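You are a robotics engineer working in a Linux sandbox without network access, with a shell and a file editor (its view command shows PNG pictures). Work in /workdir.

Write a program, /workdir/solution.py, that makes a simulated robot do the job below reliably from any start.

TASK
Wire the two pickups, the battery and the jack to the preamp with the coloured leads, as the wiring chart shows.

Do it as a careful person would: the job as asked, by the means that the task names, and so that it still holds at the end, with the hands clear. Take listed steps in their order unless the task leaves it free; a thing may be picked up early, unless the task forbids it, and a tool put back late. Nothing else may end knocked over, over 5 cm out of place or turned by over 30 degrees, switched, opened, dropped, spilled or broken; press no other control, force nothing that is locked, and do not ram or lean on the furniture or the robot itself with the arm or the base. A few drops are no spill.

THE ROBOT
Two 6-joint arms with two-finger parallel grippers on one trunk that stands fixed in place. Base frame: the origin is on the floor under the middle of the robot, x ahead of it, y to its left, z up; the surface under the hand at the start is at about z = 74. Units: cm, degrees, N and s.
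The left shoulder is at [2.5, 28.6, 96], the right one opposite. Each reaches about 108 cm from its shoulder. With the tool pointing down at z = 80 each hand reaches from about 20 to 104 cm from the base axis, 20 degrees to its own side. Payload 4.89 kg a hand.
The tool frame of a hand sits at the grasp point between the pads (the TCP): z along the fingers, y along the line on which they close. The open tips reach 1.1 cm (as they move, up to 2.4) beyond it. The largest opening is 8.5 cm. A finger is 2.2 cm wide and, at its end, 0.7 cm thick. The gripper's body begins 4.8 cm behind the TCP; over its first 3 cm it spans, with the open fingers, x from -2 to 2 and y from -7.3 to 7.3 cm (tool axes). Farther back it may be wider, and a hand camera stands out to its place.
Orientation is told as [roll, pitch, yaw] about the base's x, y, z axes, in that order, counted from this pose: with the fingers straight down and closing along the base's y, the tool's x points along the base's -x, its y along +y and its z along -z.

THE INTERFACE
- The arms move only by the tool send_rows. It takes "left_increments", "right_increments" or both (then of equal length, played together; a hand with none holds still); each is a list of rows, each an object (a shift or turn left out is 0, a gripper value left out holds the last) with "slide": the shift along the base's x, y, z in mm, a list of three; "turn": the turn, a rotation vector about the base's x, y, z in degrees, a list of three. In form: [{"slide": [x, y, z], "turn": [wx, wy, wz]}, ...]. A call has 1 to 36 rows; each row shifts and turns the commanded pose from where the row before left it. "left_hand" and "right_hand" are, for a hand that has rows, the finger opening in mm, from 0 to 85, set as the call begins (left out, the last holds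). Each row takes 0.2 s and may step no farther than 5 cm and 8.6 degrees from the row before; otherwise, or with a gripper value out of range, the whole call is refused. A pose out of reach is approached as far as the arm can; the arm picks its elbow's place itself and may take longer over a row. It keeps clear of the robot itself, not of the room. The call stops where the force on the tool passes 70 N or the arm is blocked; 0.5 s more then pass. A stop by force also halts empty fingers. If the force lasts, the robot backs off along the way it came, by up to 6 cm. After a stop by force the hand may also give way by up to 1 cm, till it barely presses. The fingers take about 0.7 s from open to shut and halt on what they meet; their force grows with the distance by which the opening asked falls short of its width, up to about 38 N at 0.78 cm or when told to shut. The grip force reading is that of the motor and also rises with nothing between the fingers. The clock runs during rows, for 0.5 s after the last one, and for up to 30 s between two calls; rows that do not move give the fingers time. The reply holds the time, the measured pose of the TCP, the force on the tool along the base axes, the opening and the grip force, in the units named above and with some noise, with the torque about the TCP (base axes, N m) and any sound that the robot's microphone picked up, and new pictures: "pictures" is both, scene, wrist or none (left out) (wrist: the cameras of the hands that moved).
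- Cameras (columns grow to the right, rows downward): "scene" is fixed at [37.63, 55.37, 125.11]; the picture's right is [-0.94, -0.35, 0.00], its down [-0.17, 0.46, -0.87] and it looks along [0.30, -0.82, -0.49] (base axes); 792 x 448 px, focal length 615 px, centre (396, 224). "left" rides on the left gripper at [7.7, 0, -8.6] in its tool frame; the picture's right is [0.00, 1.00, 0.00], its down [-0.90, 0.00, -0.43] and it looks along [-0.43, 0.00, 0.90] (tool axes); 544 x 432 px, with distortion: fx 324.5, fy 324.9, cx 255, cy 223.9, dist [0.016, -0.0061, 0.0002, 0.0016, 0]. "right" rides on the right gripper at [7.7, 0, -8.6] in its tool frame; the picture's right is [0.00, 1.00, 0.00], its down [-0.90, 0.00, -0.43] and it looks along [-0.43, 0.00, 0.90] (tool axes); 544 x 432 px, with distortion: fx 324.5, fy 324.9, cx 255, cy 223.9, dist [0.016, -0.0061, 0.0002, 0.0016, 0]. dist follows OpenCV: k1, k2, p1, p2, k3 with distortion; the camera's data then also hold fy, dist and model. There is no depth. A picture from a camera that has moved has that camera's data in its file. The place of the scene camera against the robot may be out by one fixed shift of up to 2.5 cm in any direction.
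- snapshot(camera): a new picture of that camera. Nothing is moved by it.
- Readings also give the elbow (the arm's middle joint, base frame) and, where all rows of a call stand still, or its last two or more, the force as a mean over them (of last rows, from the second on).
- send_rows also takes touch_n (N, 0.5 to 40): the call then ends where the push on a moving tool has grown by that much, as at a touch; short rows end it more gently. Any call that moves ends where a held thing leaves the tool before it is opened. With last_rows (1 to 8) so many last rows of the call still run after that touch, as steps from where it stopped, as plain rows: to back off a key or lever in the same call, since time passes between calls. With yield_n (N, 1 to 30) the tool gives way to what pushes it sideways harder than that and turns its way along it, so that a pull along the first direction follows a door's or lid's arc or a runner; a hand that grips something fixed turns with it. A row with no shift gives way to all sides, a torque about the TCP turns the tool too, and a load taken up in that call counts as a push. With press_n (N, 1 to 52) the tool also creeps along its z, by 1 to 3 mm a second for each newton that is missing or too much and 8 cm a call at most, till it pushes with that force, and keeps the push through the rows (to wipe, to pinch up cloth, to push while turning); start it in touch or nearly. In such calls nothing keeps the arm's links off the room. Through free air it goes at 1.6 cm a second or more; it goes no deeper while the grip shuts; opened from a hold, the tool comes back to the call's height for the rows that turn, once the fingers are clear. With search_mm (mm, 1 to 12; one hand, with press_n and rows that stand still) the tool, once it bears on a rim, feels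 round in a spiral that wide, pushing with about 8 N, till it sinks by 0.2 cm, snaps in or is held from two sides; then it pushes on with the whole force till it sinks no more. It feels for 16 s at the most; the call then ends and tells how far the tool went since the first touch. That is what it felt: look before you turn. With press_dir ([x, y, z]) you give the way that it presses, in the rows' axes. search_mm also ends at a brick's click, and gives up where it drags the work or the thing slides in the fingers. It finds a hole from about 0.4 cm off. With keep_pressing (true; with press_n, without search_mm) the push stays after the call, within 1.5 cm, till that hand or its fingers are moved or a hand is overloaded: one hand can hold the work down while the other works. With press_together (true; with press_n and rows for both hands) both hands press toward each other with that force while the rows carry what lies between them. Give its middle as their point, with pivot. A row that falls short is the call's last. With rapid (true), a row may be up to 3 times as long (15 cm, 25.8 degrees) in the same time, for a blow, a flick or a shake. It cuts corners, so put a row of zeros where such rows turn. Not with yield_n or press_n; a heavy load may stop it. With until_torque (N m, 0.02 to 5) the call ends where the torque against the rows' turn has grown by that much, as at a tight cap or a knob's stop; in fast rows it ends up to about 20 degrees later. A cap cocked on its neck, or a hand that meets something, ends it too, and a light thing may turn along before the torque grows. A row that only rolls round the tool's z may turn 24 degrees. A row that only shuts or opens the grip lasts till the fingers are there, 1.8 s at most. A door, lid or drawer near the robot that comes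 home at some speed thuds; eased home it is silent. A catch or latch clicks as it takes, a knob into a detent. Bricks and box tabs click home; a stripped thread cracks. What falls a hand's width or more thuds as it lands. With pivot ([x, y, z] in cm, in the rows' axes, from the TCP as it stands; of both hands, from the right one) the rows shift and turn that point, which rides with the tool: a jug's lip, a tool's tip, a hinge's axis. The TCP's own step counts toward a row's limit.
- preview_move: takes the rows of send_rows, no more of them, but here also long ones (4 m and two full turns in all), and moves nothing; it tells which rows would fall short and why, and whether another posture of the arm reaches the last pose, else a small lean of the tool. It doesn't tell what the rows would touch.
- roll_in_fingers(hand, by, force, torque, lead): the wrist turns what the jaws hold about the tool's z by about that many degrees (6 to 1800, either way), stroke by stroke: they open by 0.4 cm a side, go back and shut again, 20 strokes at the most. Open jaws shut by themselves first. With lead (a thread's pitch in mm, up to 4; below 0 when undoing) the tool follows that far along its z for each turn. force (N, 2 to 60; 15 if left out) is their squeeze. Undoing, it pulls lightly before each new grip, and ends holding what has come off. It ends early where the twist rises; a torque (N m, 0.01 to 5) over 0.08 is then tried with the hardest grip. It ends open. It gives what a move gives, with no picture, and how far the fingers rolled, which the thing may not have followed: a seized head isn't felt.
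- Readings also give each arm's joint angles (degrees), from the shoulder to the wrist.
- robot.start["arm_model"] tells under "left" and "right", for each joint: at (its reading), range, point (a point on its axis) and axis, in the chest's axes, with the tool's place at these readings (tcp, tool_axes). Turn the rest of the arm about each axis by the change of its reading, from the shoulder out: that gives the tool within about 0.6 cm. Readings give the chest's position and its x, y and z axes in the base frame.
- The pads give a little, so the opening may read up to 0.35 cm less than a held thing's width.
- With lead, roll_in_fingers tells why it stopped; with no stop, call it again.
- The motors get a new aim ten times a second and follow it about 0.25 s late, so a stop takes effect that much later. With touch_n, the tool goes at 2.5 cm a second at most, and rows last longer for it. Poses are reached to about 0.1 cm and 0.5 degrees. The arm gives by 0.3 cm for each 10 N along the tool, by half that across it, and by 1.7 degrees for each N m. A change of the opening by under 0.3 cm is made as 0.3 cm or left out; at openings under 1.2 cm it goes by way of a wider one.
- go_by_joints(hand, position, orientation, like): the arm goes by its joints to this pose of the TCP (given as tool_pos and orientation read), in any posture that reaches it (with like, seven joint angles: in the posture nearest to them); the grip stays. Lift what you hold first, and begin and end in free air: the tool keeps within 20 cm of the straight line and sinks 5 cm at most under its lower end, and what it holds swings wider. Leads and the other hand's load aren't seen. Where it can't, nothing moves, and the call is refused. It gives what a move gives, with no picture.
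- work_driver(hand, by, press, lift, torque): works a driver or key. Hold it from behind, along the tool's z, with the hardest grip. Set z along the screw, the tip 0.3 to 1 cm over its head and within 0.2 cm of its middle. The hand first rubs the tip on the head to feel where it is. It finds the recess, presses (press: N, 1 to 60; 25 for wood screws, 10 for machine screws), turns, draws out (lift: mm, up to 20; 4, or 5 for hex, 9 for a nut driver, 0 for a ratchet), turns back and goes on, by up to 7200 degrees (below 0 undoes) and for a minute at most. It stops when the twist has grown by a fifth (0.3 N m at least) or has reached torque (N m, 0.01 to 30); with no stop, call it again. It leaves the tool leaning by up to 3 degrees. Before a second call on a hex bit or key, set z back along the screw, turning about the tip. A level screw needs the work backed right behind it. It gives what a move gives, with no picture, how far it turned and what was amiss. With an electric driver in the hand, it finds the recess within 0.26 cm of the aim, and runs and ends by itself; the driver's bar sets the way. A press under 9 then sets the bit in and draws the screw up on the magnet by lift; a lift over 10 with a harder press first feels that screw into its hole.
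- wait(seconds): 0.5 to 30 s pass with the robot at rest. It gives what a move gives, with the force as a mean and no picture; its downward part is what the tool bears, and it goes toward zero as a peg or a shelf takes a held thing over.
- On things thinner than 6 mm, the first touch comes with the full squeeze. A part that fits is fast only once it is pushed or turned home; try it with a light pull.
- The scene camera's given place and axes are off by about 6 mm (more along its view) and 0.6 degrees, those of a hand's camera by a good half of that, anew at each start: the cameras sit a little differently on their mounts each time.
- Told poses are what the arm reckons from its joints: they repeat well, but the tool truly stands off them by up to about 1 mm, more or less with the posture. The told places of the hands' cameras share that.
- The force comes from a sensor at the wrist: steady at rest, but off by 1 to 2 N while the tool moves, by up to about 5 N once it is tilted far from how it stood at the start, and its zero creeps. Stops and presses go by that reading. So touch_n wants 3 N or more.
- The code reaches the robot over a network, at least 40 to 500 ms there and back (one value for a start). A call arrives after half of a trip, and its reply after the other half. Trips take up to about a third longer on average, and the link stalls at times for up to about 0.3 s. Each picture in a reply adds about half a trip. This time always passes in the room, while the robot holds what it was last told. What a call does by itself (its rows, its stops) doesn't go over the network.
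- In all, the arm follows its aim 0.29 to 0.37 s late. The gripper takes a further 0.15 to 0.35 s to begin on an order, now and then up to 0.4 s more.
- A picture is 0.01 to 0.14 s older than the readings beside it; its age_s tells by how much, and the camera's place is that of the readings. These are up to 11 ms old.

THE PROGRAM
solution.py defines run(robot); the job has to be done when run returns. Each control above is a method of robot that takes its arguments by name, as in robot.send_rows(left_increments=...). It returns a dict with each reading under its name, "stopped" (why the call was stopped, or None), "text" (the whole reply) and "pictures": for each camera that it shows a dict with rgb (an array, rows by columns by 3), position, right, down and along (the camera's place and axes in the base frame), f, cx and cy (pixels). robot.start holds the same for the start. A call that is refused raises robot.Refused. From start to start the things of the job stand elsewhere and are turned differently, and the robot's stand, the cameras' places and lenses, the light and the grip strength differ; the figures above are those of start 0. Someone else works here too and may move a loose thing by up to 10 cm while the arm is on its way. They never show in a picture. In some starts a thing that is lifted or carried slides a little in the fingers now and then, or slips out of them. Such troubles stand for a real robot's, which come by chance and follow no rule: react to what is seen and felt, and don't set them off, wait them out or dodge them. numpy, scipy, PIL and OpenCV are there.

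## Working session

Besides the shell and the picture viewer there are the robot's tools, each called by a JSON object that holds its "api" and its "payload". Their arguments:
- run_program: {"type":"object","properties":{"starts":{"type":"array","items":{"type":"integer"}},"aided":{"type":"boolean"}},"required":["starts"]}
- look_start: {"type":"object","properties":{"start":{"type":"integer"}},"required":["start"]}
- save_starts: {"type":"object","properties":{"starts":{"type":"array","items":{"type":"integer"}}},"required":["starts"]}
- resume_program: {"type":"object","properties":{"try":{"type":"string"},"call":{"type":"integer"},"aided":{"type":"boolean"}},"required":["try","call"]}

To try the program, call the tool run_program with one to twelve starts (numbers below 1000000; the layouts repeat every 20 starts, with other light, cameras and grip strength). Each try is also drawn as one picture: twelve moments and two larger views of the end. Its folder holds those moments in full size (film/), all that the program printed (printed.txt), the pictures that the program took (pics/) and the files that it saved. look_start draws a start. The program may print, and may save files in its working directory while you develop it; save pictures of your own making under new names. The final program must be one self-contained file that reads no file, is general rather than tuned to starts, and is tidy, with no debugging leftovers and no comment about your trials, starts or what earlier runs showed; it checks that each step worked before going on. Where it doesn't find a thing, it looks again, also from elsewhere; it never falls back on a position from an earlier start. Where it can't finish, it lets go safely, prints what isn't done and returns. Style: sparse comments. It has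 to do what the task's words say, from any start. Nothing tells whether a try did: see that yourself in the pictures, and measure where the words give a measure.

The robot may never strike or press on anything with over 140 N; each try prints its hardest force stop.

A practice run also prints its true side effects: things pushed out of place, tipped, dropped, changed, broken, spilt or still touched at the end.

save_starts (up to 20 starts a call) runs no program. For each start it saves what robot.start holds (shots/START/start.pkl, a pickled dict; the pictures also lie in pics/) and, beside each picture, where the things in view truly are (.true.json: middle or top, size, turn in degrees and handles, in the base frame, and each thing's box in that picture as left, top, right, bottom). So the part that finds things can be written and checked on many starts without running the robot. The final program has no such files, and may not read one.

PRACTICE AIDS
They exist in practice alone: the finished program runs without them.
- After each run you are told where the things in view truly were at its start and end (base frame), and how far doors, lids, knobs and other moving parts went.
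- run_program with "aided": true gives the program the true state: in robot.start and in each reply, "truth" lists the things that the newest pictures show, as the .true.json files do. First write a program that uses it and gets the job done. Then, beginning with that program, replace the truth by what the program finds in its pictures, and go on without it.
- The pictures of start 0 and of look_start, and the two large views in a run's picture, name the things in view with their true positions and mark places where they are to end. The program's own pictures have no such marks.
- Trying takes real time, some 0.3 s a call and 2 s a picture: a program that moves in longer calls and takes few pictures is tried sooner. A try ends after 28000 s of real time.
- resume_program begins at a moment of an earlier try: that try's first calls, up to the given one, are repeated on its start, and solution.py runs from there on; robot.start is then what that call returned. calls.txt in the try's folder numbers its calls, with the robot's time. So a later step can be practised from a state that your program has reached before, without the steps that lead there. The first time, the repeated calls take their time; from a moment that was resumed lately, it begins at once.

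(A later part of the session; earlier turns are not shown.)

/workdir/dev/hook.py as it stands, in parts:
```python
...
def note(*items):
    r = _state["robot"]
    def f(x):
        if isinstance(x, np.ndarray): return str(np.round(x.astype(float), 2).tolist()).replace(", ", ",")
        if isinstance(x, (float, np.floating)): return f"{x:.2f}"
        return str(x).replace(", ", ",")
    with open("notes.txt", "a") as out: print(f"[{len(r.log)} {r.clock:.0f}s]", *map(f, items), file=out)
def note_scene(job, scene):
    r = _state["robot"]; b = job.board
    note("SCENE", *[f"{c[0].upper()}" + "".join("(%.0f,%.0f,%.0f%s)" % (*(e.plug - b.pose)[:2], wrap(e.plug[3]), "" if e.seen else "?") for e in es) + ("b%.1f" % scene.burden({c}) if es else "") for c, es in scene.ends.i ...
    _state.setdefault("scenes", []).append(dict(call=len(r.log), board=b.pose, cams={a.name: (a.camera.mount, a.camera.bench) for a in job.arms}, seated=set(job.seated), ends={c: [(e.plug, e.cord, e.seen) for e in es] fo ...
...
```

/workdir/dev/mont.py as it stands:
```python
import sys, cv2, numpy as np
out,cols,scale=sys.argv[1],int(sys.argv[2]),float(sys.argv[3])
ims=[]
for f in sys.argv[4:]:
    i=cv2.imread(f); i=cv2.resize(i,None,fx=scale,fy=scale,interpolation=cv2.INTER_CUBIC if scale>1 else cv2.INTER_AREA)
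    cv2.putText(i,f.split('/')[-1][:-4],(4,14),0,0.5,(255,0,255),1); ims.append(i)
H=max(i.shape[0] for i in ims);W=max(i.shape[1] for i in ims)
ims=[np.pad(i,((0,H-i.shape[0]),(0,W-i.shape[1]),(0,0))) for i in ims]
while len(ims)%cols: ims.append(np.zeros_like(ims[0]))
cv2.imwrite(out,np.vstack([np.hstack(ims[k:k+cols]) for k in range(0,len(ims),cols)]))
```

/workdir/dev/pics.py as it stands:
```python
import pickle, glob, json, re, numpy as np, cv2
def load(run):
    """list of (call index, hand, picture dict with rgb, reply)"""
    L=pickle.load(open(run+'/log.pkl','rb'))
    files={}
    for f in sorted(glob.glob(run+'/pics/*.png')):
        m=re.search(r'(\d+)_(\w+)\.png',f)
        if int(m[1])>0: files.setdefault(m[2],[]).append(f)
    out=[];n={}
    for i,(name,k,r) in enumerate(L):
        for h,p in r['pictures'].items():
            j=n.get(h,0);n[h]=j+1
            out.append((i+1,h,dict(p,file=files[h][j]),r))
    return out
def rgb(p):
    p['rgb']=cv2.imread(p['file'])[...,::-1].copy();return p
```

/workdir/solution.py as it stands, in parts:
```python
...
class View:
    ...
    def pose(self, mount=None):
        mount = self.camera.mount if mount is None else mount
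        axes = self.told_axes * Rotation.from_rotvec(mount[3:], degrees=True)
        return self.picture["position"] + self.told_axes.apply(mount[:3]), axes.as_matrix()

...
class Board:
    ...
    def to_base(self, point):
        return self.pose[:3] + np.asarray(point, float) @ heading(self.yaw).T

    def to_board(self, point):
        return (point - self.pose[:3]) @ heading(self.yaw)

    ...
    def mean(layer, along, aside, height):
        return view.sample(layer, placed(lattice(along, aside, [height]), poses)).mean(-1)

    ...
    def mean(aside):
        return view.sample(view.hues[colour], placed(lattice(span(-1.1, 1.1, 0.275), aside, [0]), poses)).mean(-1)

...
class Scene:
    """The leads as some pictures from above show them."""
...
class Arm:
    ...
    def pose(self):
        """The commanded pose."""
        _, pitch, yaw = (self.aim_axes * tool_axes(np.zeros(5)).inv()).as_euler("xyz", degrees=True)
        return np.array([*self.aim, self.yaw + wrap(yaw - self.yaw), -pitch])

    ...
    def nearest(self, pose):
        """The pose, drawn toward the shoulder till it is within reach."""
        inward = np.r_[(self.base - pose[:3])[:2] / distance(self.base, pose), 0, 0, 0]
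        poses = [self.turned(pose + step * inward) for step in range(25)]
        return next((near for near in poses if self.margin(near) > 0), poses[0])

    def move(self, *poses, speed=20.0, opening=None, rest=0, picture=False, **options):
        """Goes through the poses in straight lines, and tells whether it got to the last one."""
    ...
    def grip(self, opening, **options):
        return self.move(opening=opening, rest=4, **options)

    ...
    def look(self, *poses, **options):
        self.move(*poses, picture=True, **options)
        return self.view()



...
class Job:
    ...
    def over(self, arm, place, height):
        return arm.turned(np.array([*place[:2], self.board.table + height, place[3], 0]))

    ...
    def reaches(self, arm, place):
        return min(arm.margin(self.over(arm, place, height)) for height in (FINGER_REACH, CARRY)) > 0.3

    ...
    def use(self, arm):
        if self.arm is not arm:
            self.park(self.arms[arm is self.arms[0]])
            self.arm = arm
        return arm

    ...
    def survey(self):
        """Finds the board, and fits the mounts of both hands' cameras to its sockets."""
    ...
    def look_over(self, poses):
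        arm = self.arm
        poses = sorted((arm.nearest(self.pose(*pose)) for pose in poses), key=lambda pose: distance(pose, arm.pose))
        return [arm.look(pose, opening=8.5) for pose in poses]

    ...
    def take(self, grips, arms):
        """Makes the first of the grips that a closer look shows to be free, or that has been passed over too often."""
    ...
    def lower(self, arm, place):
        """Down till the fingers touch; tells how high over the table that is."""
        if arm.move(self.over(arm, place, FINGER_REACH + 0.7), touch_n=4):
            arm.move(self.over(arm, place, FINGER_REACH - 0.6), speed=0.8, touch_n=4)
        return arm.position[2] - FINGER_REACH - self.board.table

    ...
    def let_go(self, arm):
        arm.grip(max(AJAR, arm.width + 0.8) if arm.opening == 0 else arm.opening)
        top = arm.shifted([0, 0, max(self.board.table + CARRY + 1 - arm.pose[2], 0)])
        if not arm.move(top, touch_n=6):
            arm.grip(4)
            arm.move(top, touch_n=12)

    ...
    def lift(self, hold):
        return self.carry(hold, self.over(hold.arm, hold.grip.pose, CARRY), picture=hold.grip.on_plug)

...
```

View /workdir/tmp/m.png

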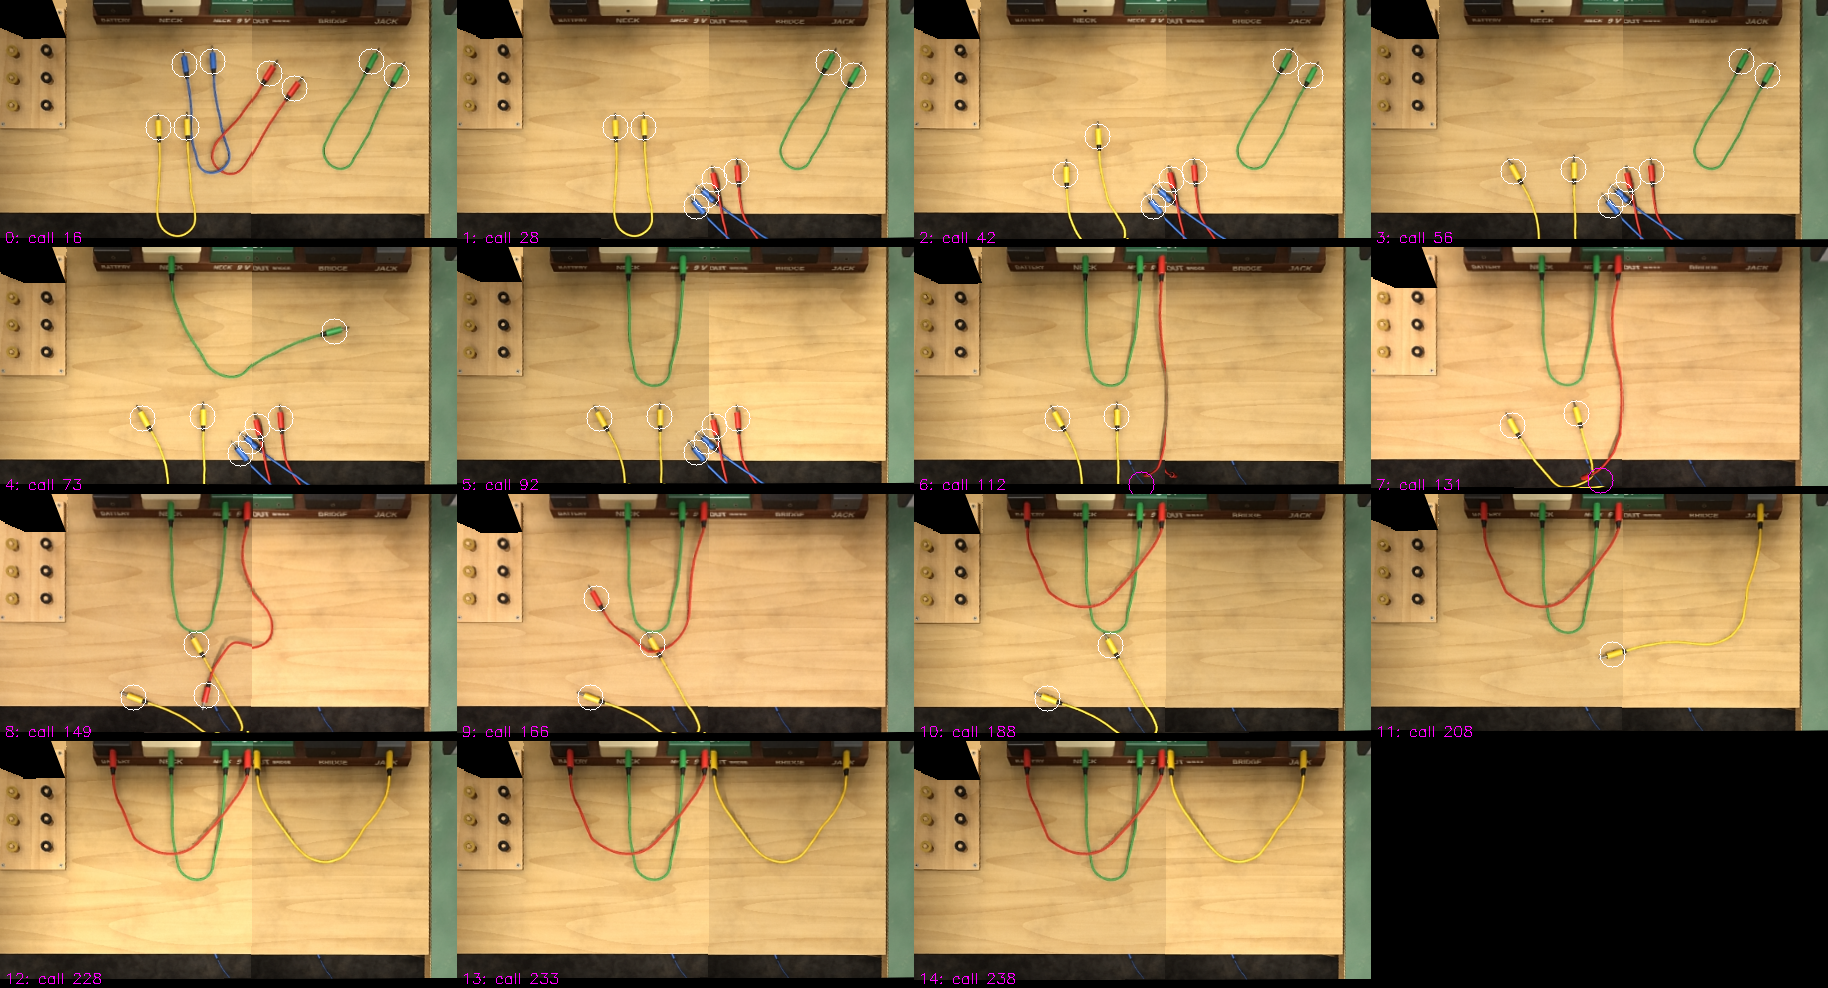

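```bash
cd /workdir && cat runs/015_start61/notes.txt | grep -v calib | cut -c1-200 | head -150; python3 dev/scenes.py runs/015_start61 0 16
```

```text
[2 5s] board [71.62,0.0,74.0,0.5] 0.77
[16 46s] SCENE R(-10,-3,18)(-9,-7,18)b0.5 G(-16,-11,-18)(-18,-16,-19)b0.0 B(-10,3,6)(-11,8,8)b0.0 Y(-8,21,-26)(-11,17,-26)b0.0
[18 57s] closer yellow 19.00 [-24.84,28.28,0.25,42.62] 0.09 0.00
[21 63s] lowered 0.01
[22 65s] gripped 0.29
[22 65s] draw yellow [-23.62,17.84,-0.01,-0.0] [-9.58,19.19,0.49,-27.7]
[28 87s] SCENE R(-10,-3,16)(-9,-7,18)b0.0 G(-18,-16,-18)(-16,-11,-18)b0.5 B(-11,8,6)(-10,3,8)b0.0 Y(-25,24,14)(-25,17,10)b0.0
[30 98s] closer blue 19.00 [-28.21,2.3,0.25,122.87] 0.07 0.00
[33 104s] lowered 0.01
[34 106s] gripped 0.29
[34 106s] draw blue [-23.53,4.84,-0.0,-0.0] [-10.59,5.48,0.5,6.18]
[40 127s] SCENE R(-10,-3,18)(-9,-7,16)b1.0 G(-16,-11,-18)(-18,-16,-18)b0.0 B(-25,8,0)(-24,1,-4)b0.0 Y(-25,24,14)(-25,17,11)b0.0
[40 127s] connect green preamp NECK
[42 135s] closer green 0.50 [-18.08,-16.13,0.5,-17.88] 0.04 0.00
[45 142s] lowered -0.01
[46 143s] gripped 0.99
[47 147s] in hand -0.12 -0.09 0.00
[49 162s] in hand -0.12 -0.09 0.00
[51 165s] entered preamp NECK [-0.0,0.0,0.0] 0.72
[52 168s]    * heard: snap
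[52 168s] pushed 22 1.51
[57 180s] SCENE R(-10,-3,16)(-9,-7,18)b0.0 G(-17,-12,-78)b0.5 B(-25,8,0)(-24,1,-2)b0.5 Y(-25,24,14)(-25,17,11)b0.0
[57 180s] connect green neck pickup
[59 189s] closer green 0.50 [-17.06,-12.01,0.5,-74.13] 0.06 0.82
[61 192s] closer green 4.75 [-18.11,-7.96,0.25,-74.63] 0.06 0.00
[64 199s] lowered -0.01
[65 200s] gripped 0.19
[66 204s] aside green [-12.09,13.42,0.0,0.0]
[73 230s] SCENE R(-10,-6,-39)(-9,-1,-52)b1.5 G(-12,14,8)b0.0 B(-25,8,0)(-24,1,-2)b0.0 Y(-25,24,14)(-25,17,11)b0.0
[75 238s] closer red 0.50 [-9.03,-0.18,0.5,-54.13] 0.04 0.00
[78 245s] lowered 0.01
[79 247s] gripped 0.96
[80 251s] aside red [-24.29,12.59,0.0,0.0]
[87 276s] SCENE R(-12,-1,-52)(-28,16,159)b1.0 G(-21,17,81)b1.0 B(-25,10,15)(-24,1,-4)b0.0 Y(-25,24,14)(-25,17,11)b0.0
[89 284s] closer red 0.50 [-11.84,-0.36,0.5,-52.88] 0.05 0.00
[92 290s] lowered -0.00
[93 292s] gripped 0.99
[94 296s] aside red [-23.53,5.09,0.0,0.0]
[101 320s] SCENE R(-22,4,-90)(-24,14,144)b0.0 G(-21,16,82)b1.0 B(-24,1,-1)(-25,10,14)b1.0 Y(-25,24,14)(-25,17,10)b0.0
[101 320s] connect green neck pickup
[103 328s] closer green 0.50 [-21.23,15.79,0.5,79.62] 0.04 0.00
[106 334s] lowered -0.00
[107 336s] gripped 0.99
[108 340s] in hand -0.03 -0.12 0.00
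[110 351s] in hand -0.09 -0.03 0.00
[112 355s] entered neck pickup [-0.0,0.01,0.04] 0.70
[113 358s]    * heard: snap
[113 358s] pushed 22 1.54
[118 370s] SCENE R(-21,2,-105)(-18,15,69)b0.0 B(-25,10,12)(-24,1,-2)b0.0 Y(-25,24,12)(-25,17,12)b0.0
[118 370s] connect blue bridge pickup
[120 377s] closer blue 0.50 [-24.27,0.92,0.5,-4.13] 0.06 0.00
[123 384s] lowered -0.00
[124 385s] gripped 0.99
[125 390s] in hand -0.06 0.00 0.00
[127 404s] in hand -0.12 0.00 0.00
[129 407s] entered bridge pickup [-0.0,0.02,-0.11] 0.02
[130 411s]    * heard: snap stopped in row 10 (left hand): it sank and bears again,or is held from two sides; the commanded pose is now the measured one
[130 411s] searched 1.36
[135 423s] SCENE R(-21,2,-105)(-18,15,69)b0.0 B(-24,9,104)b0.0 Y(-25,24,14)(-25,17,12)b0.0
[135 423s] connect blue preamp BRIDGE
[137 431s] closer blue 0.50 [-23.44,8.81,0.5,104.62] 0.06 0.00
[140 437s] lowered -0.00
[141 440s] gripped 0.99
[142 444s] in hand -0.09 0.00 0.00
[144 457s] in hand -0.24 -0.12 0.00
[146 461s] entered preamp BRIDGE [0.0,-0.01,-0.06] 0.15
[147 465s]    * stopped in row 10 (left hand): it sank and bears again,or is held from two sides; the commanded pose is now the measured one
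[147 465s] searched 1.36
[148 467s] pushed 22 1.38
[149 470s]    * heard: snap
[149 470s] pushed 32 1.72
[154 482s] SCENE R(-21,2,-105)(-18,15,69)b0.0 Y(-25,24,14)(-25,17,12)b0.0
[154 482s] connect red battery
[156 489s] closer red 0.50 [-20.58,2.52,0.5,-105.38] 0.09 0.00
[159 496s] lowered -0.01
[160 498s] gripped 0.99
[161 502s] in hand -0.12 -0.03 0.00
[163 516s] in hand -0.12 -0.03 0.00
[165 520s] entered battery [-0.0,0.01,0.08] 0.72
[166 523s]    * heard: snap
[166 523s] pushed 22 1.65
[174 544s] SCENE R(-12,18,101)b0.0 Y(-25,24,14)(-25,17,12)b0.0
[174 544s] connect red preamp 9 V
[176 552s] closer red 0.50 [-12.16,17.33,0.5,109.62] 0.09 0.00
[179 559s] lowered -0.00
[180 561s] gripped 0.99
[181 564s] carry ended True 0.96 [2.6,0.5,-2.0]
[191 592s] SCENE R(-12,18,115)b0.0 Y(-25,17,12)(-25,24,14)b0.0
[191 592s] connect red preamp 9 V
[193 601s] closer red 0.50 [-11.88,17.42,0.5,112.12] 0.08 0.00
[195 605s] lowered 0.89
[202 626s] SCENE R(-11,19,88)b0.0 Y(-25,17,12)(-25,24,14)b0.0
[202 626s] connect red preamp 9 V
[204 634s] closer red 0.50 [-10.94,18.03,0.5,87.12] 0.12 1.00
[206 638s] closer red 9.25 [-8.79,17.61,0.25,490.5] 0.42 1.00
[208 642s] closer red 10.75 [-8.06,16.66,0.25,483.5] 0.38 0.00
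[211 648s] lowered -0.00
[212 651s] gripped 0.00
[216 664s] SCENE R(-11,18,-89)b0.0 Y(-25,24,12)(-25,17,12)b0.0
[216 664s] connect red preamp 9 V
[217 672s] not refound red 4.75 [-9.54,21.95,0.25,-173.13]
[222 689s] SCENE R(-11,19,84)b0.0 Y(-25,17,12)(-25,24,14)b0.0
[222 689s] connect red preamp 9 V
[224 698s] closer red 10.75 [-8.14,16.32,0.25,478.5] 0.43 0.00
[227 705s] lowered 0.03
[228 707s] gripped 0.00
[232 720s] SCENE R(-11,19,78)b0.0 Y(-25,24,14)(-25,17,11)b0.0
[232 720s] connect red preamp 9 V
[233 726s] not refound red 7.75 [-5.69,21.3,0.25,474.0]
[235 733s] SCENE R(-11,19,78)b0.0 Y(-25,24,14)(-25,17,12)b0.0
[235 733s] connect red preamp 9 V
[237 740s] closer red 22.75 [-10.91,20.16,0.25,439.87] 0.10 0.64
[239 748s] closer red 24.25 [-10.73,20.21,0.25,274.5] 0.10 1.00
[241 760s] closer red 0.50 [-10.9,18.99,0.5,-92.88] 0.11 0.58
[243 767s] SCENE R(-11,19,76)b0.0 Y(-25,24,14)(-25,17,12)b0.0
[243 767s] connect red preamp 9 V
[244 773s] not refound red 7.75 [-5.79,21.27,0.25,481.0]
[246 780s] SCENE R(-11,19,78)b0.0 Y(-25,24,14)(-25,17,12)b0.0
[246 780s] connect red preamp 9 V
[247 785s] not refound red 19.75 [-9.67,22.06,0.25,378.12]
[249 791s] SCENE R(-11,19,80)b0.0 Y(-25,24,14)(-25,17,12)b0.0
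[249 791s] connect red preamp 9 V
[251 798s] closer red 18.25 [-8.95,20.11,0.25,377.37] 0.28 0.40
[254 804s] lowered 0.35
[255 807s] gripped 0.13
[256 809s] carry ended True 0.13 [4.9,2.2,-2.3]
[266 833s] SCENE R(-11,24,149?)b0.0 Y(-25,17,12)(-25,24,14)b0.0
[266 833s] connect red preamp 9 V
[268 842s] closer red 9.25 [-7.26,16.92,0.25,455.0] 0.32 0.09
[271 848s] lowered -0.00
[272 850s] gripped 0.19
[273 854s] aside red [-12.01,1.42,0.0,0.0]
[274 860s] carry ended True 0.16 [2.7,3.0,-0.5]
[281 884s] SCENE R(-10,20,34)b0.0 Y(-25,24,12)(-25,17,12)b0.0
[281 884s] connect red preamp 9 V
[283 896s] closer red 0.50 [-9.68,19.84,0.5,-159.13] 0.24 0.00
[286 902s] lowered -0.01
[287 905s] gripped 0.99
[288 909s] in hand 0.03 -0.03 0.00
[289 913s] carry ended True 0.99 [1.7,2.6,-2.3]
[296 937s] SCENE R(-10,19,31)b0.0 Y(-25,24,14)(-25,17,12)b0.0
[296 937s] connect red preamp 9 V
[298 944s] closer red 0.50 [-10.0,19.24,0.5,22.12] 0.33 1.00
[300 947s] closer red 21.25 [-9.86,20.41,0.25,394.12] 0.07 1.00
[303 954s] lowered -0.08
[304 956s] gripped 0.99
[305 959s] aside red [-12.01,1.42,0.0,0.0]
[306 963s] carry ended True 0.99 [2.2,1.2,-1.4]
[313 984s] SCENE R(-10,20,48)b0.0 Y(-25,24,14)(-25,17,12)b0.0
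[313 984s] connect red preamp 9 V
```

View /workdir/tmp/m.png

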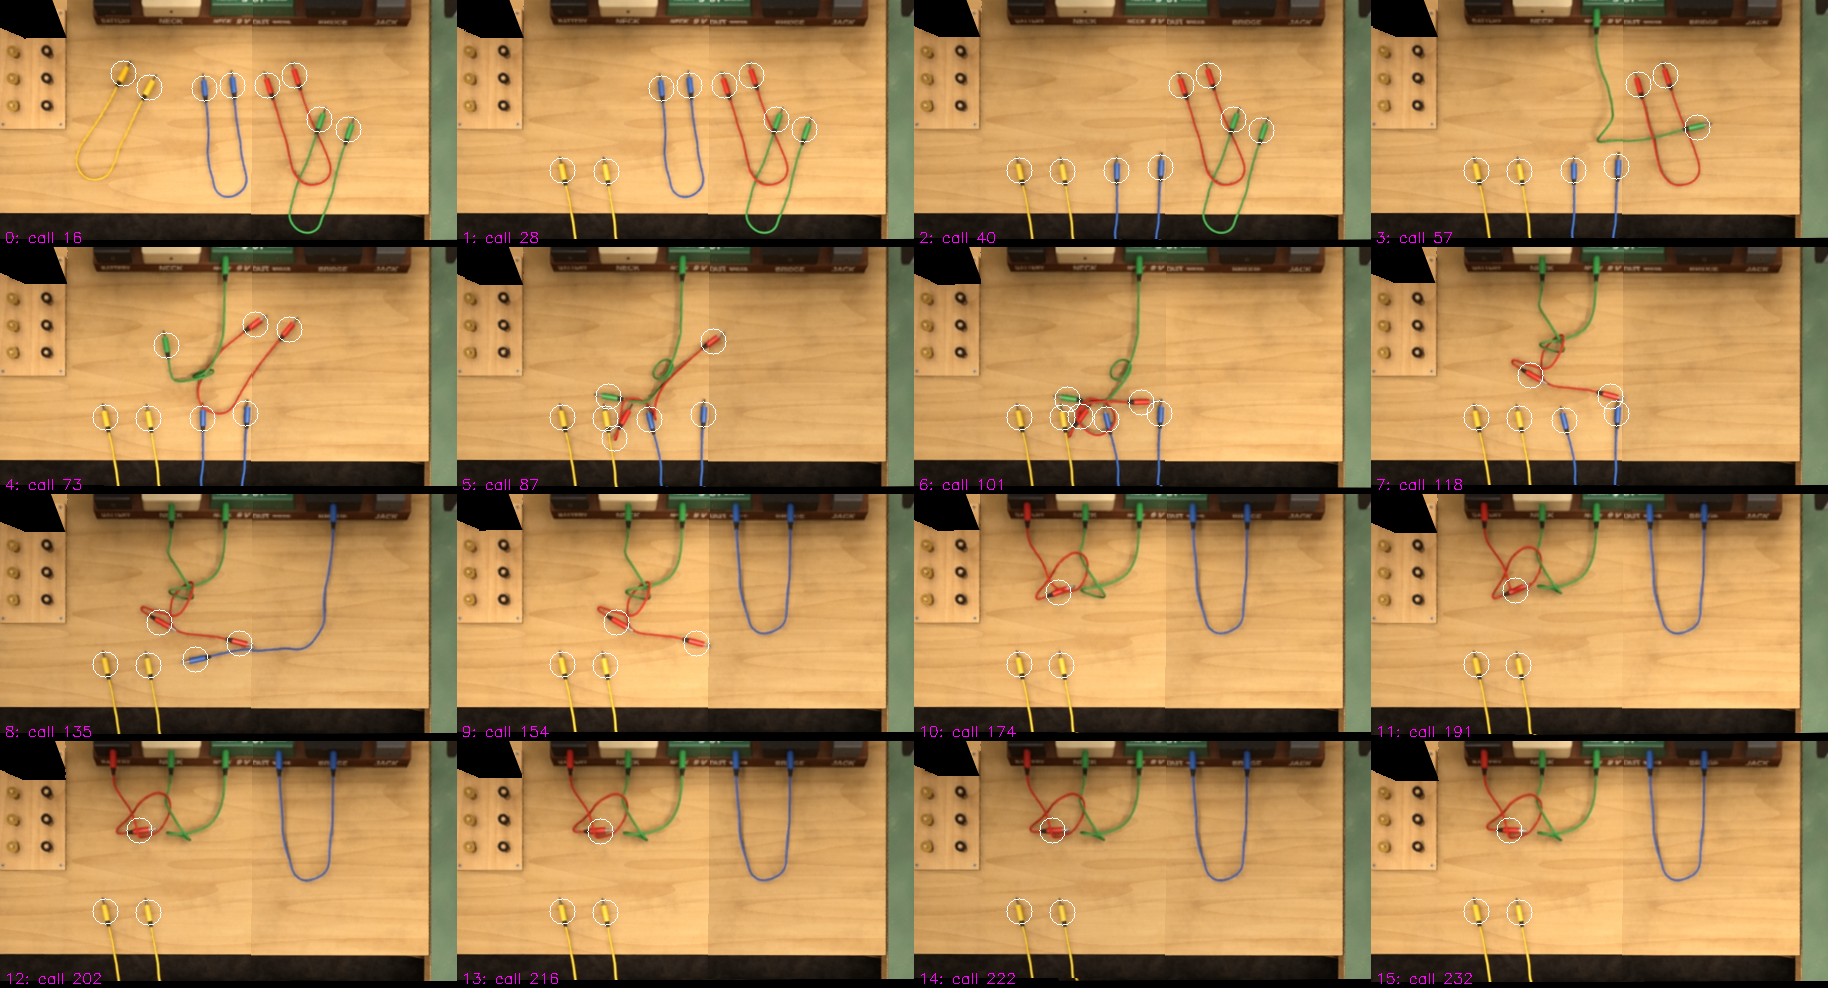

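```bash
cd /workdir
ls shots/0 shots/0/pics runs/015_start60 runs/015_start60/film; python3 dev/mont.py tmp/m.png 2 1.0 shots/0/pics/000_scene.png shots/2/pics/000_scene.png shots/5/pics/000_scene.png shots/10/pics/000_scene.png
```

```text
runs/015_start60:
calls.txt
film
film.png
log.pkl
notes.txt
pics
printed.txt
scenes.pkl
solution.py

runs/015_start60/film:
00_0s.png
01_24s.png
02_55s.png
03_78s.png
04_105s.png
05_146s.png
06_218s.png
07_274s.png
08_364s.png
09_458s.png
10_574s.png
11_680s.png

shots/0:
pics
start.pkl

shots/0/pics:
000_left.json
000_left.png
000_left.true.json
000_right.json
000_right.png
000_right.true.json
000_scene.json
000_scene.png
000_scene.true.json
```

View /workdir/tmp/m.png

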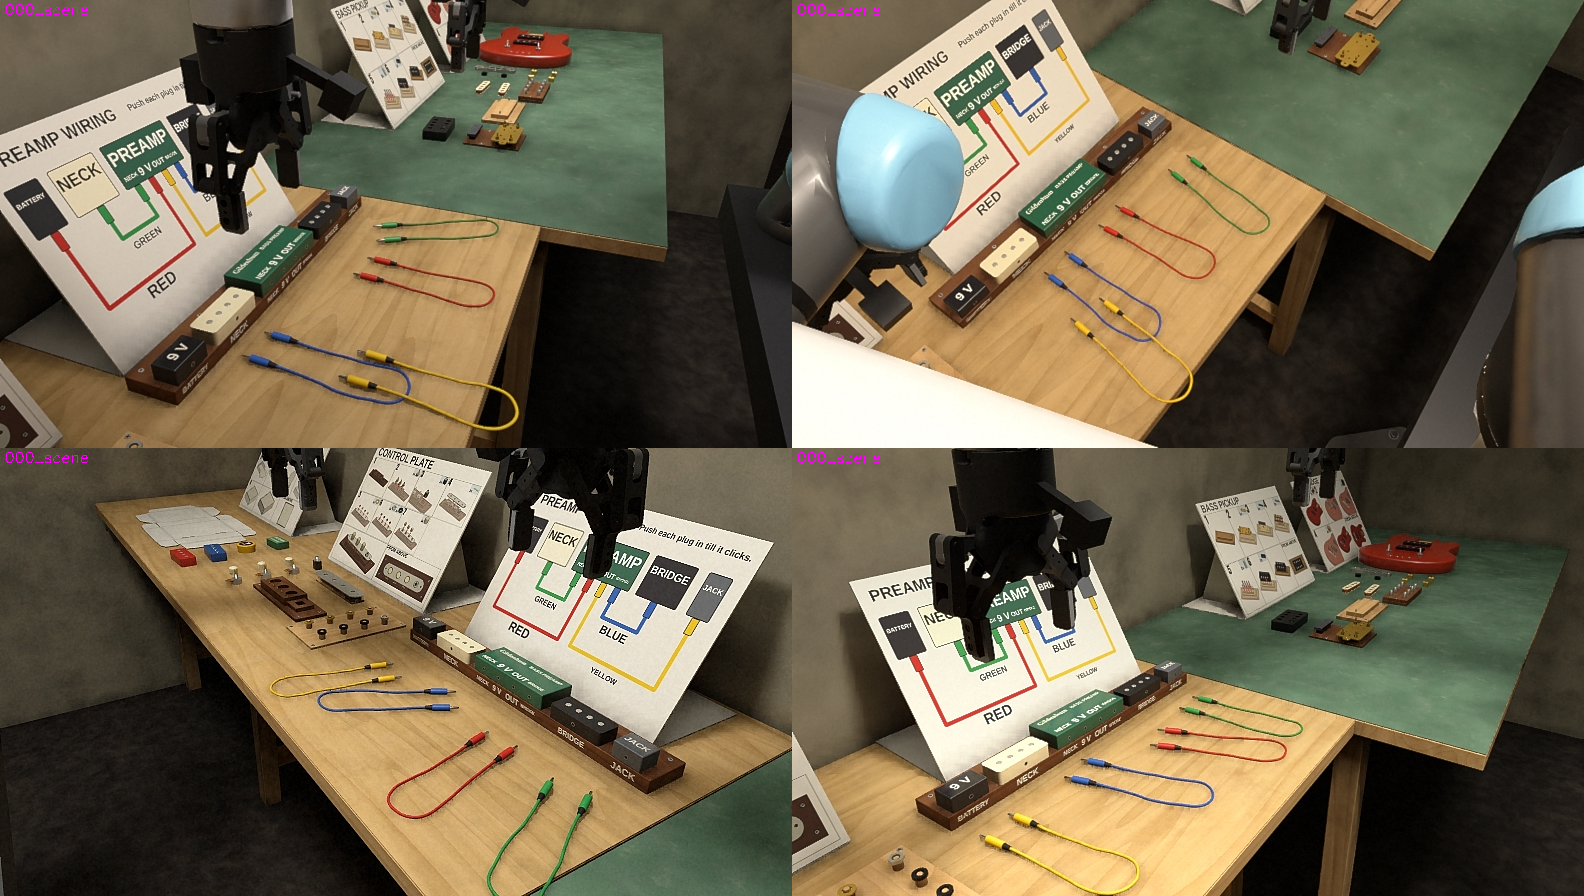

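View /workdir/runs/015_start60/film.png

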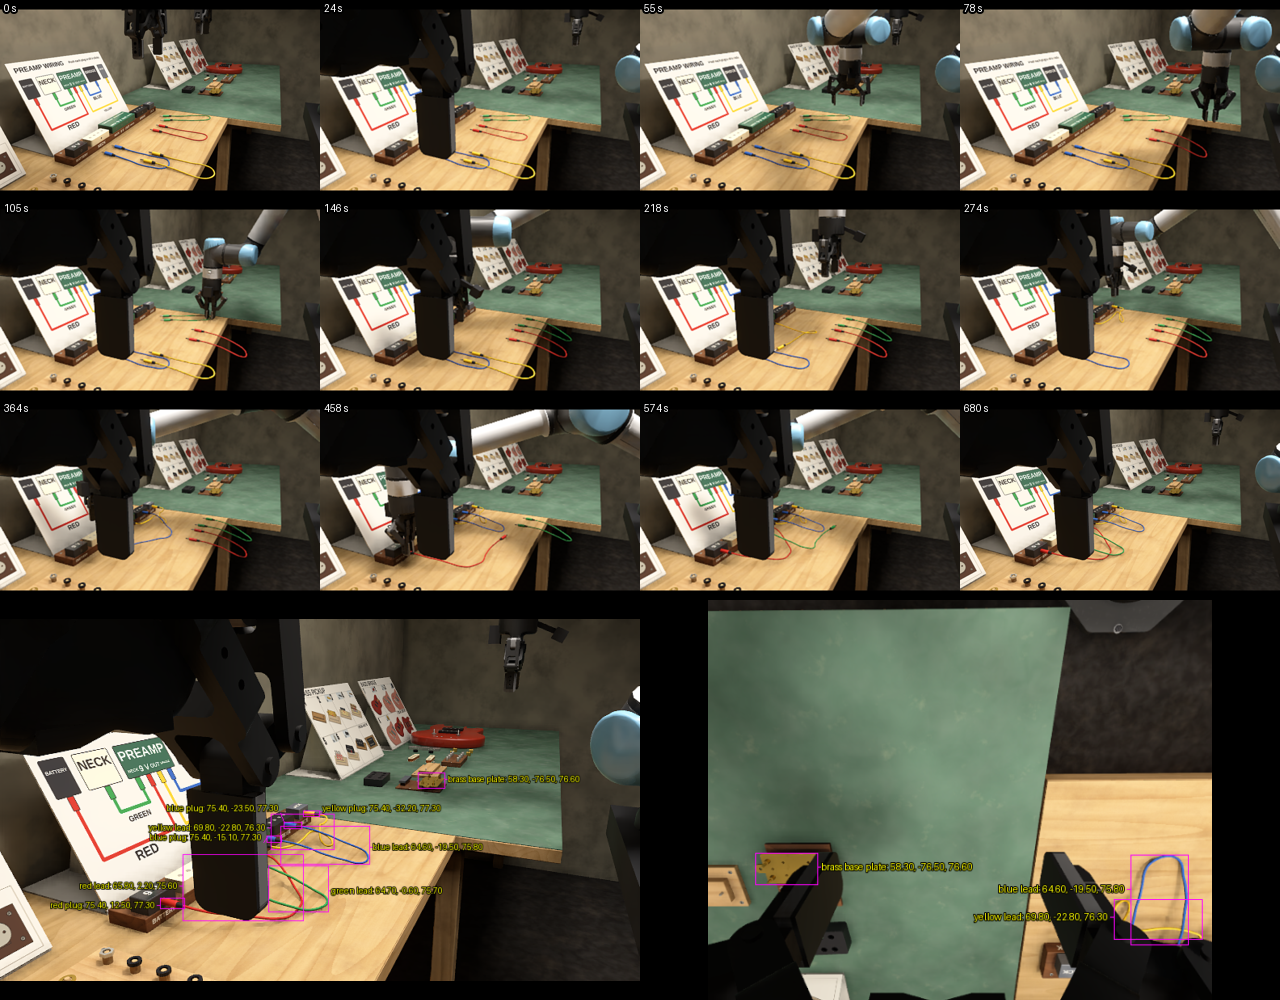

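```bash
cd /workdir && mkdir -p tmp/src_015 && cp src/*.py tmp/src_015/ && cat > dev/exp_lift.py <<'E'

def _run(robot):
    J = Job(robot); J.survey(); b = J.board
    right = J.arms[1]
    def shot(tag):
        p = robot.snapshot(camera="scene")["pictures"]["scene"]["rgb"]
        cv2.imwrite(f"x_{tag}.png", p[..., ::-1])
    for k, (colour, lane) in enumerate((("red", -54), ("green", -45), ("blue", -36))):
        J.use(right)
        views = J.look_over([(-21, 14, 34), (-21, -13, 34)])
        scene = Scene(b, views, set()); note_scene(J, scene)
        grips = sorted((g for e in scene.ends[colour] for g in J.grips(scene, e) if g.on_plug and J.reaches(right, g.pose)), key=lambda g: g.cost)
        hold = J.take(grips, [right])
        if hold is None or not J.lift(hold): continue
        mid = b.to_board(np.mean([e.cord[10, :3] for e in scene.ends[colour]], 0))
        top = right.nearest(J.over(right, np.r_[b.to_base([-15, mid[1], 0]), hold.grip.pose[3]], 43))
        right.move((right.pose + top) / 2, speed=6, rest=3); shot(f"{k}a")
        v = right.look(top, speed=6, rest=6); shot(f"{k}b"); note("hang", right.force, right.width)
        cv2.imwrite(f"x_{k}h.png", v.picture["rgb"][..., ::-1])
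        right.move(J.pose(-40, lane, 43), speed=10, rest=6); shot(f"{k}c")
        right.move(J.pose(-40, lane, 36), J.pose(-26, lane, 22), speed=6, rest=2); shot(f"{k}d")
        right.move(J.pose(-6, lane, 3.5), speed=6)
        note("height", J.lower(right, right.pose))
        J.let_go(right)
        v = right.look(J.pose(-26, -45, 34), opening=8.5); shot(f"{k}e")
        cv2.imwrite(f"x_{k}v.png", v.picture["rgb"][..., ::-1])
    views = J.look_over([(-21, 14, 34), (-21, -13, 34)])
    note_scene(J, Scene(b, views, set()))
E
cat src/[a-z]_*.py dev/hook.py dev/exp_lift.py > solution.py && python3 -m py_compile solution.py
```

```text
(no output)
```

{"api": "run_program", "payload": {"starts": [1,7,12,13], "aided": true}}

```text
start 1: the program ran to its end; ended at 249 s after 89 calls; force stops 0; side effects: none; picture: runs/016_start1/film.png
truly, at the start (base frame, cm): green lead middle [44.3, -10.5, 74.3]; green plug middle [55.6, -11.5, 74.6], turned -109.0 degrees; green plug middle [53.9, -16.3, 74.5], turned -108.0 degrees; red lead middle [51.8, -8.6, 74.3]; red plug middle [61.4, -2.8, 74.5], turned -72.0 degrees; red plug middle [63.0, -7.4, 74.5], turned -71.0 degrees; yellow lead middle [52.4, 24.3, 74.2]; yellow plug middle [63.2, 21.3, 74.5], turned -118.0 degrees; yellow plug middle [60.9, 17.1, 74.5], turned -118.0 degrees; blue lead middle [50.3, 4.3, 74.2]; blue plug middle [60.9, 7.9, 74.5], turned -84.0 degrees; blue plug middle [61.4, 3.2, 74.5], turned -84.0 degrees; knurled ring nut middle [61.8, 33.5, 75.8], turned 90.0 degrees; knurled ring nut middle [57.4, 33.5, 75.8], turned 90.0 degrees; knurled ring nut middle [66.2, 33.5, 75.8], turned 90.0 degrees; hex jack nut middle [70.6, 33.5, 75.8], turned 90.0 degrees
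truly, at the end (base frame, cm): green lead middle [47.1, -47.5, 74.4]; green plug middle [66.0, -44.9, 74.6], turned -88.0 degrees; red lead middle [47.1, -52.3, 74.3]; red plug middle [66.1, -54.0, 74.6], turned -93.0 degrees; red plug middle [28.0, -53.1, 74.5], turned 83.0 degrees; yellow lead middle [52.4, 24.3, 74.2]; yellow plug middle [63.2, 21.3, 74.5], turned -118.0 degrees; yellow plug middle [60.9, 17.1, 74.5], turned -118.0 degrees; blue lead middle [47.0, -38.7, 74.3]; blue plug middle [28.2, -35.3, 74.5], turned 70.0 degrees; blue plug middle [65.9, -36.1, 74.6], turned -86.0 degrees; brass washer middle [57.4, 39.1, 75.7], turned 90.0 degrees; knurled ring nut middle [57.4, 33.5, 75.8], turned 90.0 degrees; knurled ring nut middle [61.8, 33.5, 75.8], turned 90.0 degrees; brass washer middle [61.8, 39.1, 75.7], turned 90.0 degrees; knurled ring nut middle [66.2, 33.5, 75.8], turned 90.0 degrees
89 calls 50 pictures 4 scenes

start 7: the program ran to its end; ended at 252 s after 89 calls; force stops 0; side effects: none; picture: runs/016_start7/film.png
truly, at the start (base frame, cm): green lead middle [59.6, -6.9, 74.2]; green plug middle [70.4, -10.0, 74.5], turned -119.0 degrees; green plug middle [68.1, -14.2, 74.5], turned -119.0 degrees; red lead middle [58.1, 11.2, 74.3]; red plug middle [68.4, 7.0, 74.5], turned -122.0 degrees; red plug middle [65.8, 2.9, 74.5], turned -126.0 degrees; yellow lead middle [48.4, 22.7, 74.2]; yellow plug middle [59.2, 25.5, 74.5], turned -88.0 degrees; yellow plug middle [59.4, 20.8, 74.5], turned -88.0 degrees; blue lead middle [59.2, 17.4, 74.3]; blue plug middle [69.8, 21.2, 74.5], turned -81.0 degrees; blue plug middle [70.4, 16.5, 74.5], turned -86.0 degrees; knurled ring nut middle [62.4, 43.5, 75.8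], turned 90.0 degrees; brass washer middle [62.4, 49.1, 75.7], turned 90.0 degrees; knurled ring nut middle [66.8, 43.5, 75.8], turned 90.0 degrees; brass washer middle [66.8, 49.1, 75.7], turned 90.0 degrees
truly, at the end (base frame, cm): red lead middle [51.8, -46.2, 74.3]; red plug middle [32.7, -43.7, 74.5], turned 78.0 degrees; red plug middle [70.8, -43.9, 74.7], turned -87.0 degrees; yellow lead middle [48.4, 22.7, 74.2]; yellow plug middle [59.2, 25.5, 74.5], turned -88.0 degrees; yellow plug middle [59.4, 20.8, 74.5], turned -88.0 degrees; blue lead middle [51.8, -27.9, 74.4]; blue plug middle [32.8, -25.0, 74.5], turned 78.0 degrees; blue plug middle [70.7, -25.8, 74.6], turned -87.0 degrees; brass washer middle [62.4, 49.1, 75.7], turned 90.0 degrees; knurled ring nut middle [62.4, 43.5, 75.8], turned 90.0 degrees; knurled ring nut middle [66.8, 43.5, 75.8], turned 90.0 degrees; brass washer middle [66.8, 49.1, 75.7], turned 90.0 degrees; knurled ring nut middle [71.2, 43.5, 75.8], turned 90.0 degrees; hex jack nut middle [75.6, 43.5, 75.8], turned 90.0 degrees; brass washer middle [71.2, 49.1, 75.7], turned 90.0 degrees
89 calls 50 pictures 4 scenes

start 12: the program ran to its end; ended at 269 s after 89 calls; force stops 0; side effects: none; picture: runs/016_start12/film.png
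truly, at the start (base frame, cm): green lead middle [63.6, -32.4, 74.2]; green plug middle [72.9, -26.1, 74.5], turned -68.0 degrees; green plug middle [74.7, -30.5, 74.5], turned -68.0 degrees; red lead middle [66.2, -13.0, 74.4]; red plug middle [77.2, -11.8, 74.5], turned -97.0 degrees; red plug middle [76.6, -16.6, 74.5], turned -97.0 degrees; yellow lead middle [60.2, 11.1, 74.2]; yellow plug middle [70.8, 7.6, 74.5], turned -120.0 degrees; yellow plug middle [68.4, 3.5, 74.5], turned -120.0 degrees; blue lead middle [57.9, -14.2, 74.2]; blue plug middle [68.6, -10.9, 74.5], turned -85.0 degrees; blue plug middle [69.0, -15.7, 74.5], turned -85.0 degrees; knurled ring nut middle [67.4, 23.5, 75.8], turned 90.0 degrees; knurled ring nut middle [71.8, 23.5, 75.8], turned 90.0 degrees; brass washer middle [67.4, 29.1, 75.7], turned 90.0 degrees; knurled ring nut middle [76.2, 23.5, 75.8], turned 90.0 degrees
truly, at the end (base frame, cm): red lead middle [56.6, -66.7, 74.3]; red plug middle [37.3, -65.2, 74.5], turned 88.0 degrees; red plug middle [75.7, -63.8, 74.6], turned -88.0 degrees; yellow lead middle [60.2, 11.1, 74.2]; yellow plug middle [70.8, 7.6, 74.5], turned -120.0 degrees; yellow plug middle [68.4, 3.5, 74.5], turned -120.0 degrees; blue lead middle [56.9, -48.3, 74.3]; blue plug middle [37.9, -45.6, 74.5], turned 77.0 degrees; blue plug middle [75.9, -45.8, 74.6], turned -86.0 degrees; knurled ring nut middle [67.4, 23.5, 75.8], turned 90.0 degrees; knurled ring nut middle [71.8, 23.5, 75.8], turned 90.0 degrees; knurled ring nut middle [76.2, 23.5, 75.8], turned 90.0 degrees; brass washer middle [67.4, 29.1, 75.7], turned 90.0 degrees; brass washer middle [71.8, 29.1, 75.7], turned 90.0 degrees; brass washer middle [76.2, 29.1, 75.7], turned 90.0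 degrees; control pot middle [70.9, 61.1, 75.6], turned -102.0 degrees
89 calls 50 pictures 4 scenes

start 13: the program ran to its end; ended at 251 s after 89 calls; force stops 0; side effects: none; picture: runs/016_start13/film.png
truly, at the start (base frame, cm): green lead middle [60.1, -9.7, 74.2]; green plug middle [70.6, -12.6, 74.5], turned -117.0 degrees; green plug middle [69.2, -16.4, 74.5], turned -115.0 degrees; red lead middle [62.5, 1.2, 74.5]; red plug middle [73.3, 0.5, 74.5], turned 95.0 degrees; red plug middle [70.9, -4.3, 74.5], turned 43.0 degrees; yellow lead middle [61.6, 22.0, 74.2]; yellow plug middle [72.8, 22.8, 74.5], turned -98.0 degrees; yellow plug middle [72.1, 18.1, 74.5], turned -98.0 degrees; blue lead middle [64.7, 5.1, 74.2]; blue plug middle [75.4, 8.5, 74.5], turned -85.0 degrees; blue plug middle [75.9, 3.7, 74.5], turned -85.0 degrees; knurled ring nut middle [67.4, 38.5, 75.8], turned 90.0 degrees; brass washer middle [67.4, 44.1, 75.7], turned 90.0 degrees; knurled ring nut middle [71.8, 38.5, 75.8], turned 90.0 degrees; brass washer middle [71.8, 44.1, 75.7], turned 90.0 degrees
truly, at the end (base frame, cm): green lead middle [57.0, -37.8, 74.3]; green plug middle [75.9, -40.1, 74.6], turned -93.0 degrees; green plug middle [37.9, -39.2, 74.5], turned 87.0 degrees; red lead middle [57.1, -49.3, 74.8]; red plug middle [75.7, -48.5, 74.5], turned 74.0 degrees; red plug middle [38.3, -47.5, 74.5], turned -91.0 degrees; yellow lead middle [61.6, 22.0, 74.2]; yellow plug middle [72.8, 22.8, 74.5], turned -98.0 degrees; yellow plug middle [72.1, 18.1, 74.5], turned -98.0 degrees; blue lead middle [57.0, -28.8, 74.3]; blue plug middle [75.9, -31.0, 74.6], turned -93.0 degrees; blue plug middle [37.9, -30.3, 74.5], turned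 87.0 degrees; knurled ring nut middle [67.4, 38.5, 75.8], turned 90.0 degrees; knurled ring nut middle [71.8, 38.5, 75.8], turned 90.0 degrees; knurled ring nut middle [76.2, 38.5, 75.8], turned 90.0 degrees; brass washer middle [67.4, 44.1, 75.7], turned 90.0 degrees
89 calls 50 pictures 4 scenes
```

```bash
cd /workdir && ls runs/016_start7; for s in 1 7 12 13; do grep -v calib runs/016_start$s/notes.txt | grep -E "SCENE|hang|height|\*" | cut -c1-170; done; cd runs; python3 ../dev/mont.py ../tmp/m.png 4 0.6 016_start7/x_0{a,b,c,d}.png 016_start1/x_0{a,b,c,d}.png 016_start12/x_0{a,b,c,d}.png 016_start13/x_0{a,b,c,d}.png; python3 ../dev/mont.py ../tmp/m2.png 4 0.85 016_start{1,7,12,13}/x_0h.png 016_start{1,7,12,13}/x_2v.png
```

```text
calls.txt
film
film.png
log.pkl
notes.txt
pics
printed.txt
scenes.pkl
solution.py
x_0a.png
x_0b.png
x_0c.png
x_0d.png
x_0e.png
x_0h.png
x_0v.png
x_1a.png
x_1b.png
x_1c.png
x_1d.png
x_1e.png
x_1h.png
x_1v.png
x_2a.png
x_2b.png
x_2c.png
x_2d.png
x_2e.png
x_2h.png
x_2v.png
[17 50s] SCENE R(-10,-3,15)(-9,-7,18)b0.5 G(-16,-11,-16)(-18,-16,-18)b0.0 B(-10,3,5)(-11,8,6)b0.0 Y(-11,17,-26)(-8,21,-26)b0.0
[28 80s] hang [-0.18,-0.03,-0.55] 0.97
[35 103s] height 0.04
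[41 118s] SCENE R G(-18,-16,-18)(-14,-8,-5)b0.0 B(-11,8,6)(-10,3,6)b0.0 Y(-11,17,-26)(-8,21,-26)b0.0
[52 148s] hang [-0.61,-0.47,-0.41] 1.01
[59 170s] height 0.03
[65 184s] SCENE R G B(-10,3,6)(-11,8,8)b0.0 Y(-11,17,-26)(-8,21,-25)b0.0
[76 212s] hang [-0.41,-0.08,-0.2] 1.01
[83 234s] height 0.01
[89 249s] SCENE R G B(-5,-36,10)(-34,-31,92?)b0.0 Y(-11,17,-26)(-8,21,-26)b0.0
[17 50s] SCENE R(-11,-7,-38)(-8,-3,-34)b0.0 G(-6,-20,-29)(-8,-24,-29)b0.0 B(-7,11,10)(-6,6,5)b1.5 Y(-17,15,2)(-17,11,4)b0.0
[28 81s] hang [0.12,-1.26,-0.37] 0.99
[35 104s] height 0.00
[41 119s] SCENE R G(-6,-20,-29)(-8,-24,-30)b0.0 B(-7,11,28)(-8,5,30)b0.0 Y(-17,16,2)(-17,11,2)b0.0
[52 150s] hang [0.24,-0.71,0.24] 0.99
[59 171s] height 0.01
[65 186s] SCENE R G B(-8,5,30)(-7,11,28)b0.0 Y(-17,16,2)(-17,11,1)b0.0
[76 214s] hang [0.12,-0.07,-0.4] 0.99
[83 236s] height -0.00
[89 252s] SCENE R G B(-6,-36,1)(-35,-31,83?)b0.0 Y(-17,15,1)(-17,11,1)b0.0
[17 56s] SCENE R(-5,-7,-8)(-4,-2,-8)b1.0 G(-9,-16,22)(-7,-20,21)b0.0 B(-13,-6,6)(-13,-1,5)b0.0 Y(-13,13,-30)(-11,18,-29)b0.0
[28 89s] hang [0.1,0.09,-0.43] 0.95
[35 113s] height 0.05
[41 129s] SCENE R G(-7,-20,21)(-9,-16,22)b0.0 B(-13,-6,5)(-13,-1,4)b0.0 Y(-13,13,-30)(-11,18,-29)b0.0
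[52 162s] hang [-0.44,-0.04,-0.49] 0.99
[59 184s] height 0.01
[65 200s] SCENE R G B(-12,-6,4)(-13,-1,6)b0.0 Y(-13,13,-30)(-11,18,-29)b0.0
[76 230s] hang [-0.44,0.1,-0.44] 0.95
[83 253s] height 0.03
[89 269s] SCENE R G B(-5,-36,9)(-34,-31,77?)b0.0 Y(-13,13,-30)(-11,18,-29)b0.0
[17 51s] SCENE R(-8,-4,2)(-11,-9,-49)b0.0 G(-12,-21,-24)(-11,-17,-26)b0.0 B(-6,-1,4)(-6,3,6)b1.0 Y(-9,13,-9)(-9,18,-8)b0.0
[28 82s] hang [0.54,-0.14,-0.25] 0.95
[35 105s] height -0.02
[41 119s] SCENE R G(-11,-17,-26)(-12,-21,-19)b0.0 B(-6,3,5)(-6,-1,5)b0.0 Y(-9,13,-8)(-9,18,-8)b0.0
[52 149s] hang [0.32,0.28,-0.48] 0.99
[59 170s] height -0.03
[65 184s] SCENE R G B(-6,3,5)(-6,-1,5)b0.0 Y(-9,18,-8)(-9,13,-8)b0.0
[76 214s] hang [0.18,0.37,-0.53] 0.99
[83 236s] height -0.01
[89 250s] SCENE R G B(-5,-36,-1)(-10,-36,-174)b0.0 Y(-9,13,-9)(-9,18,-8)b0.0
```

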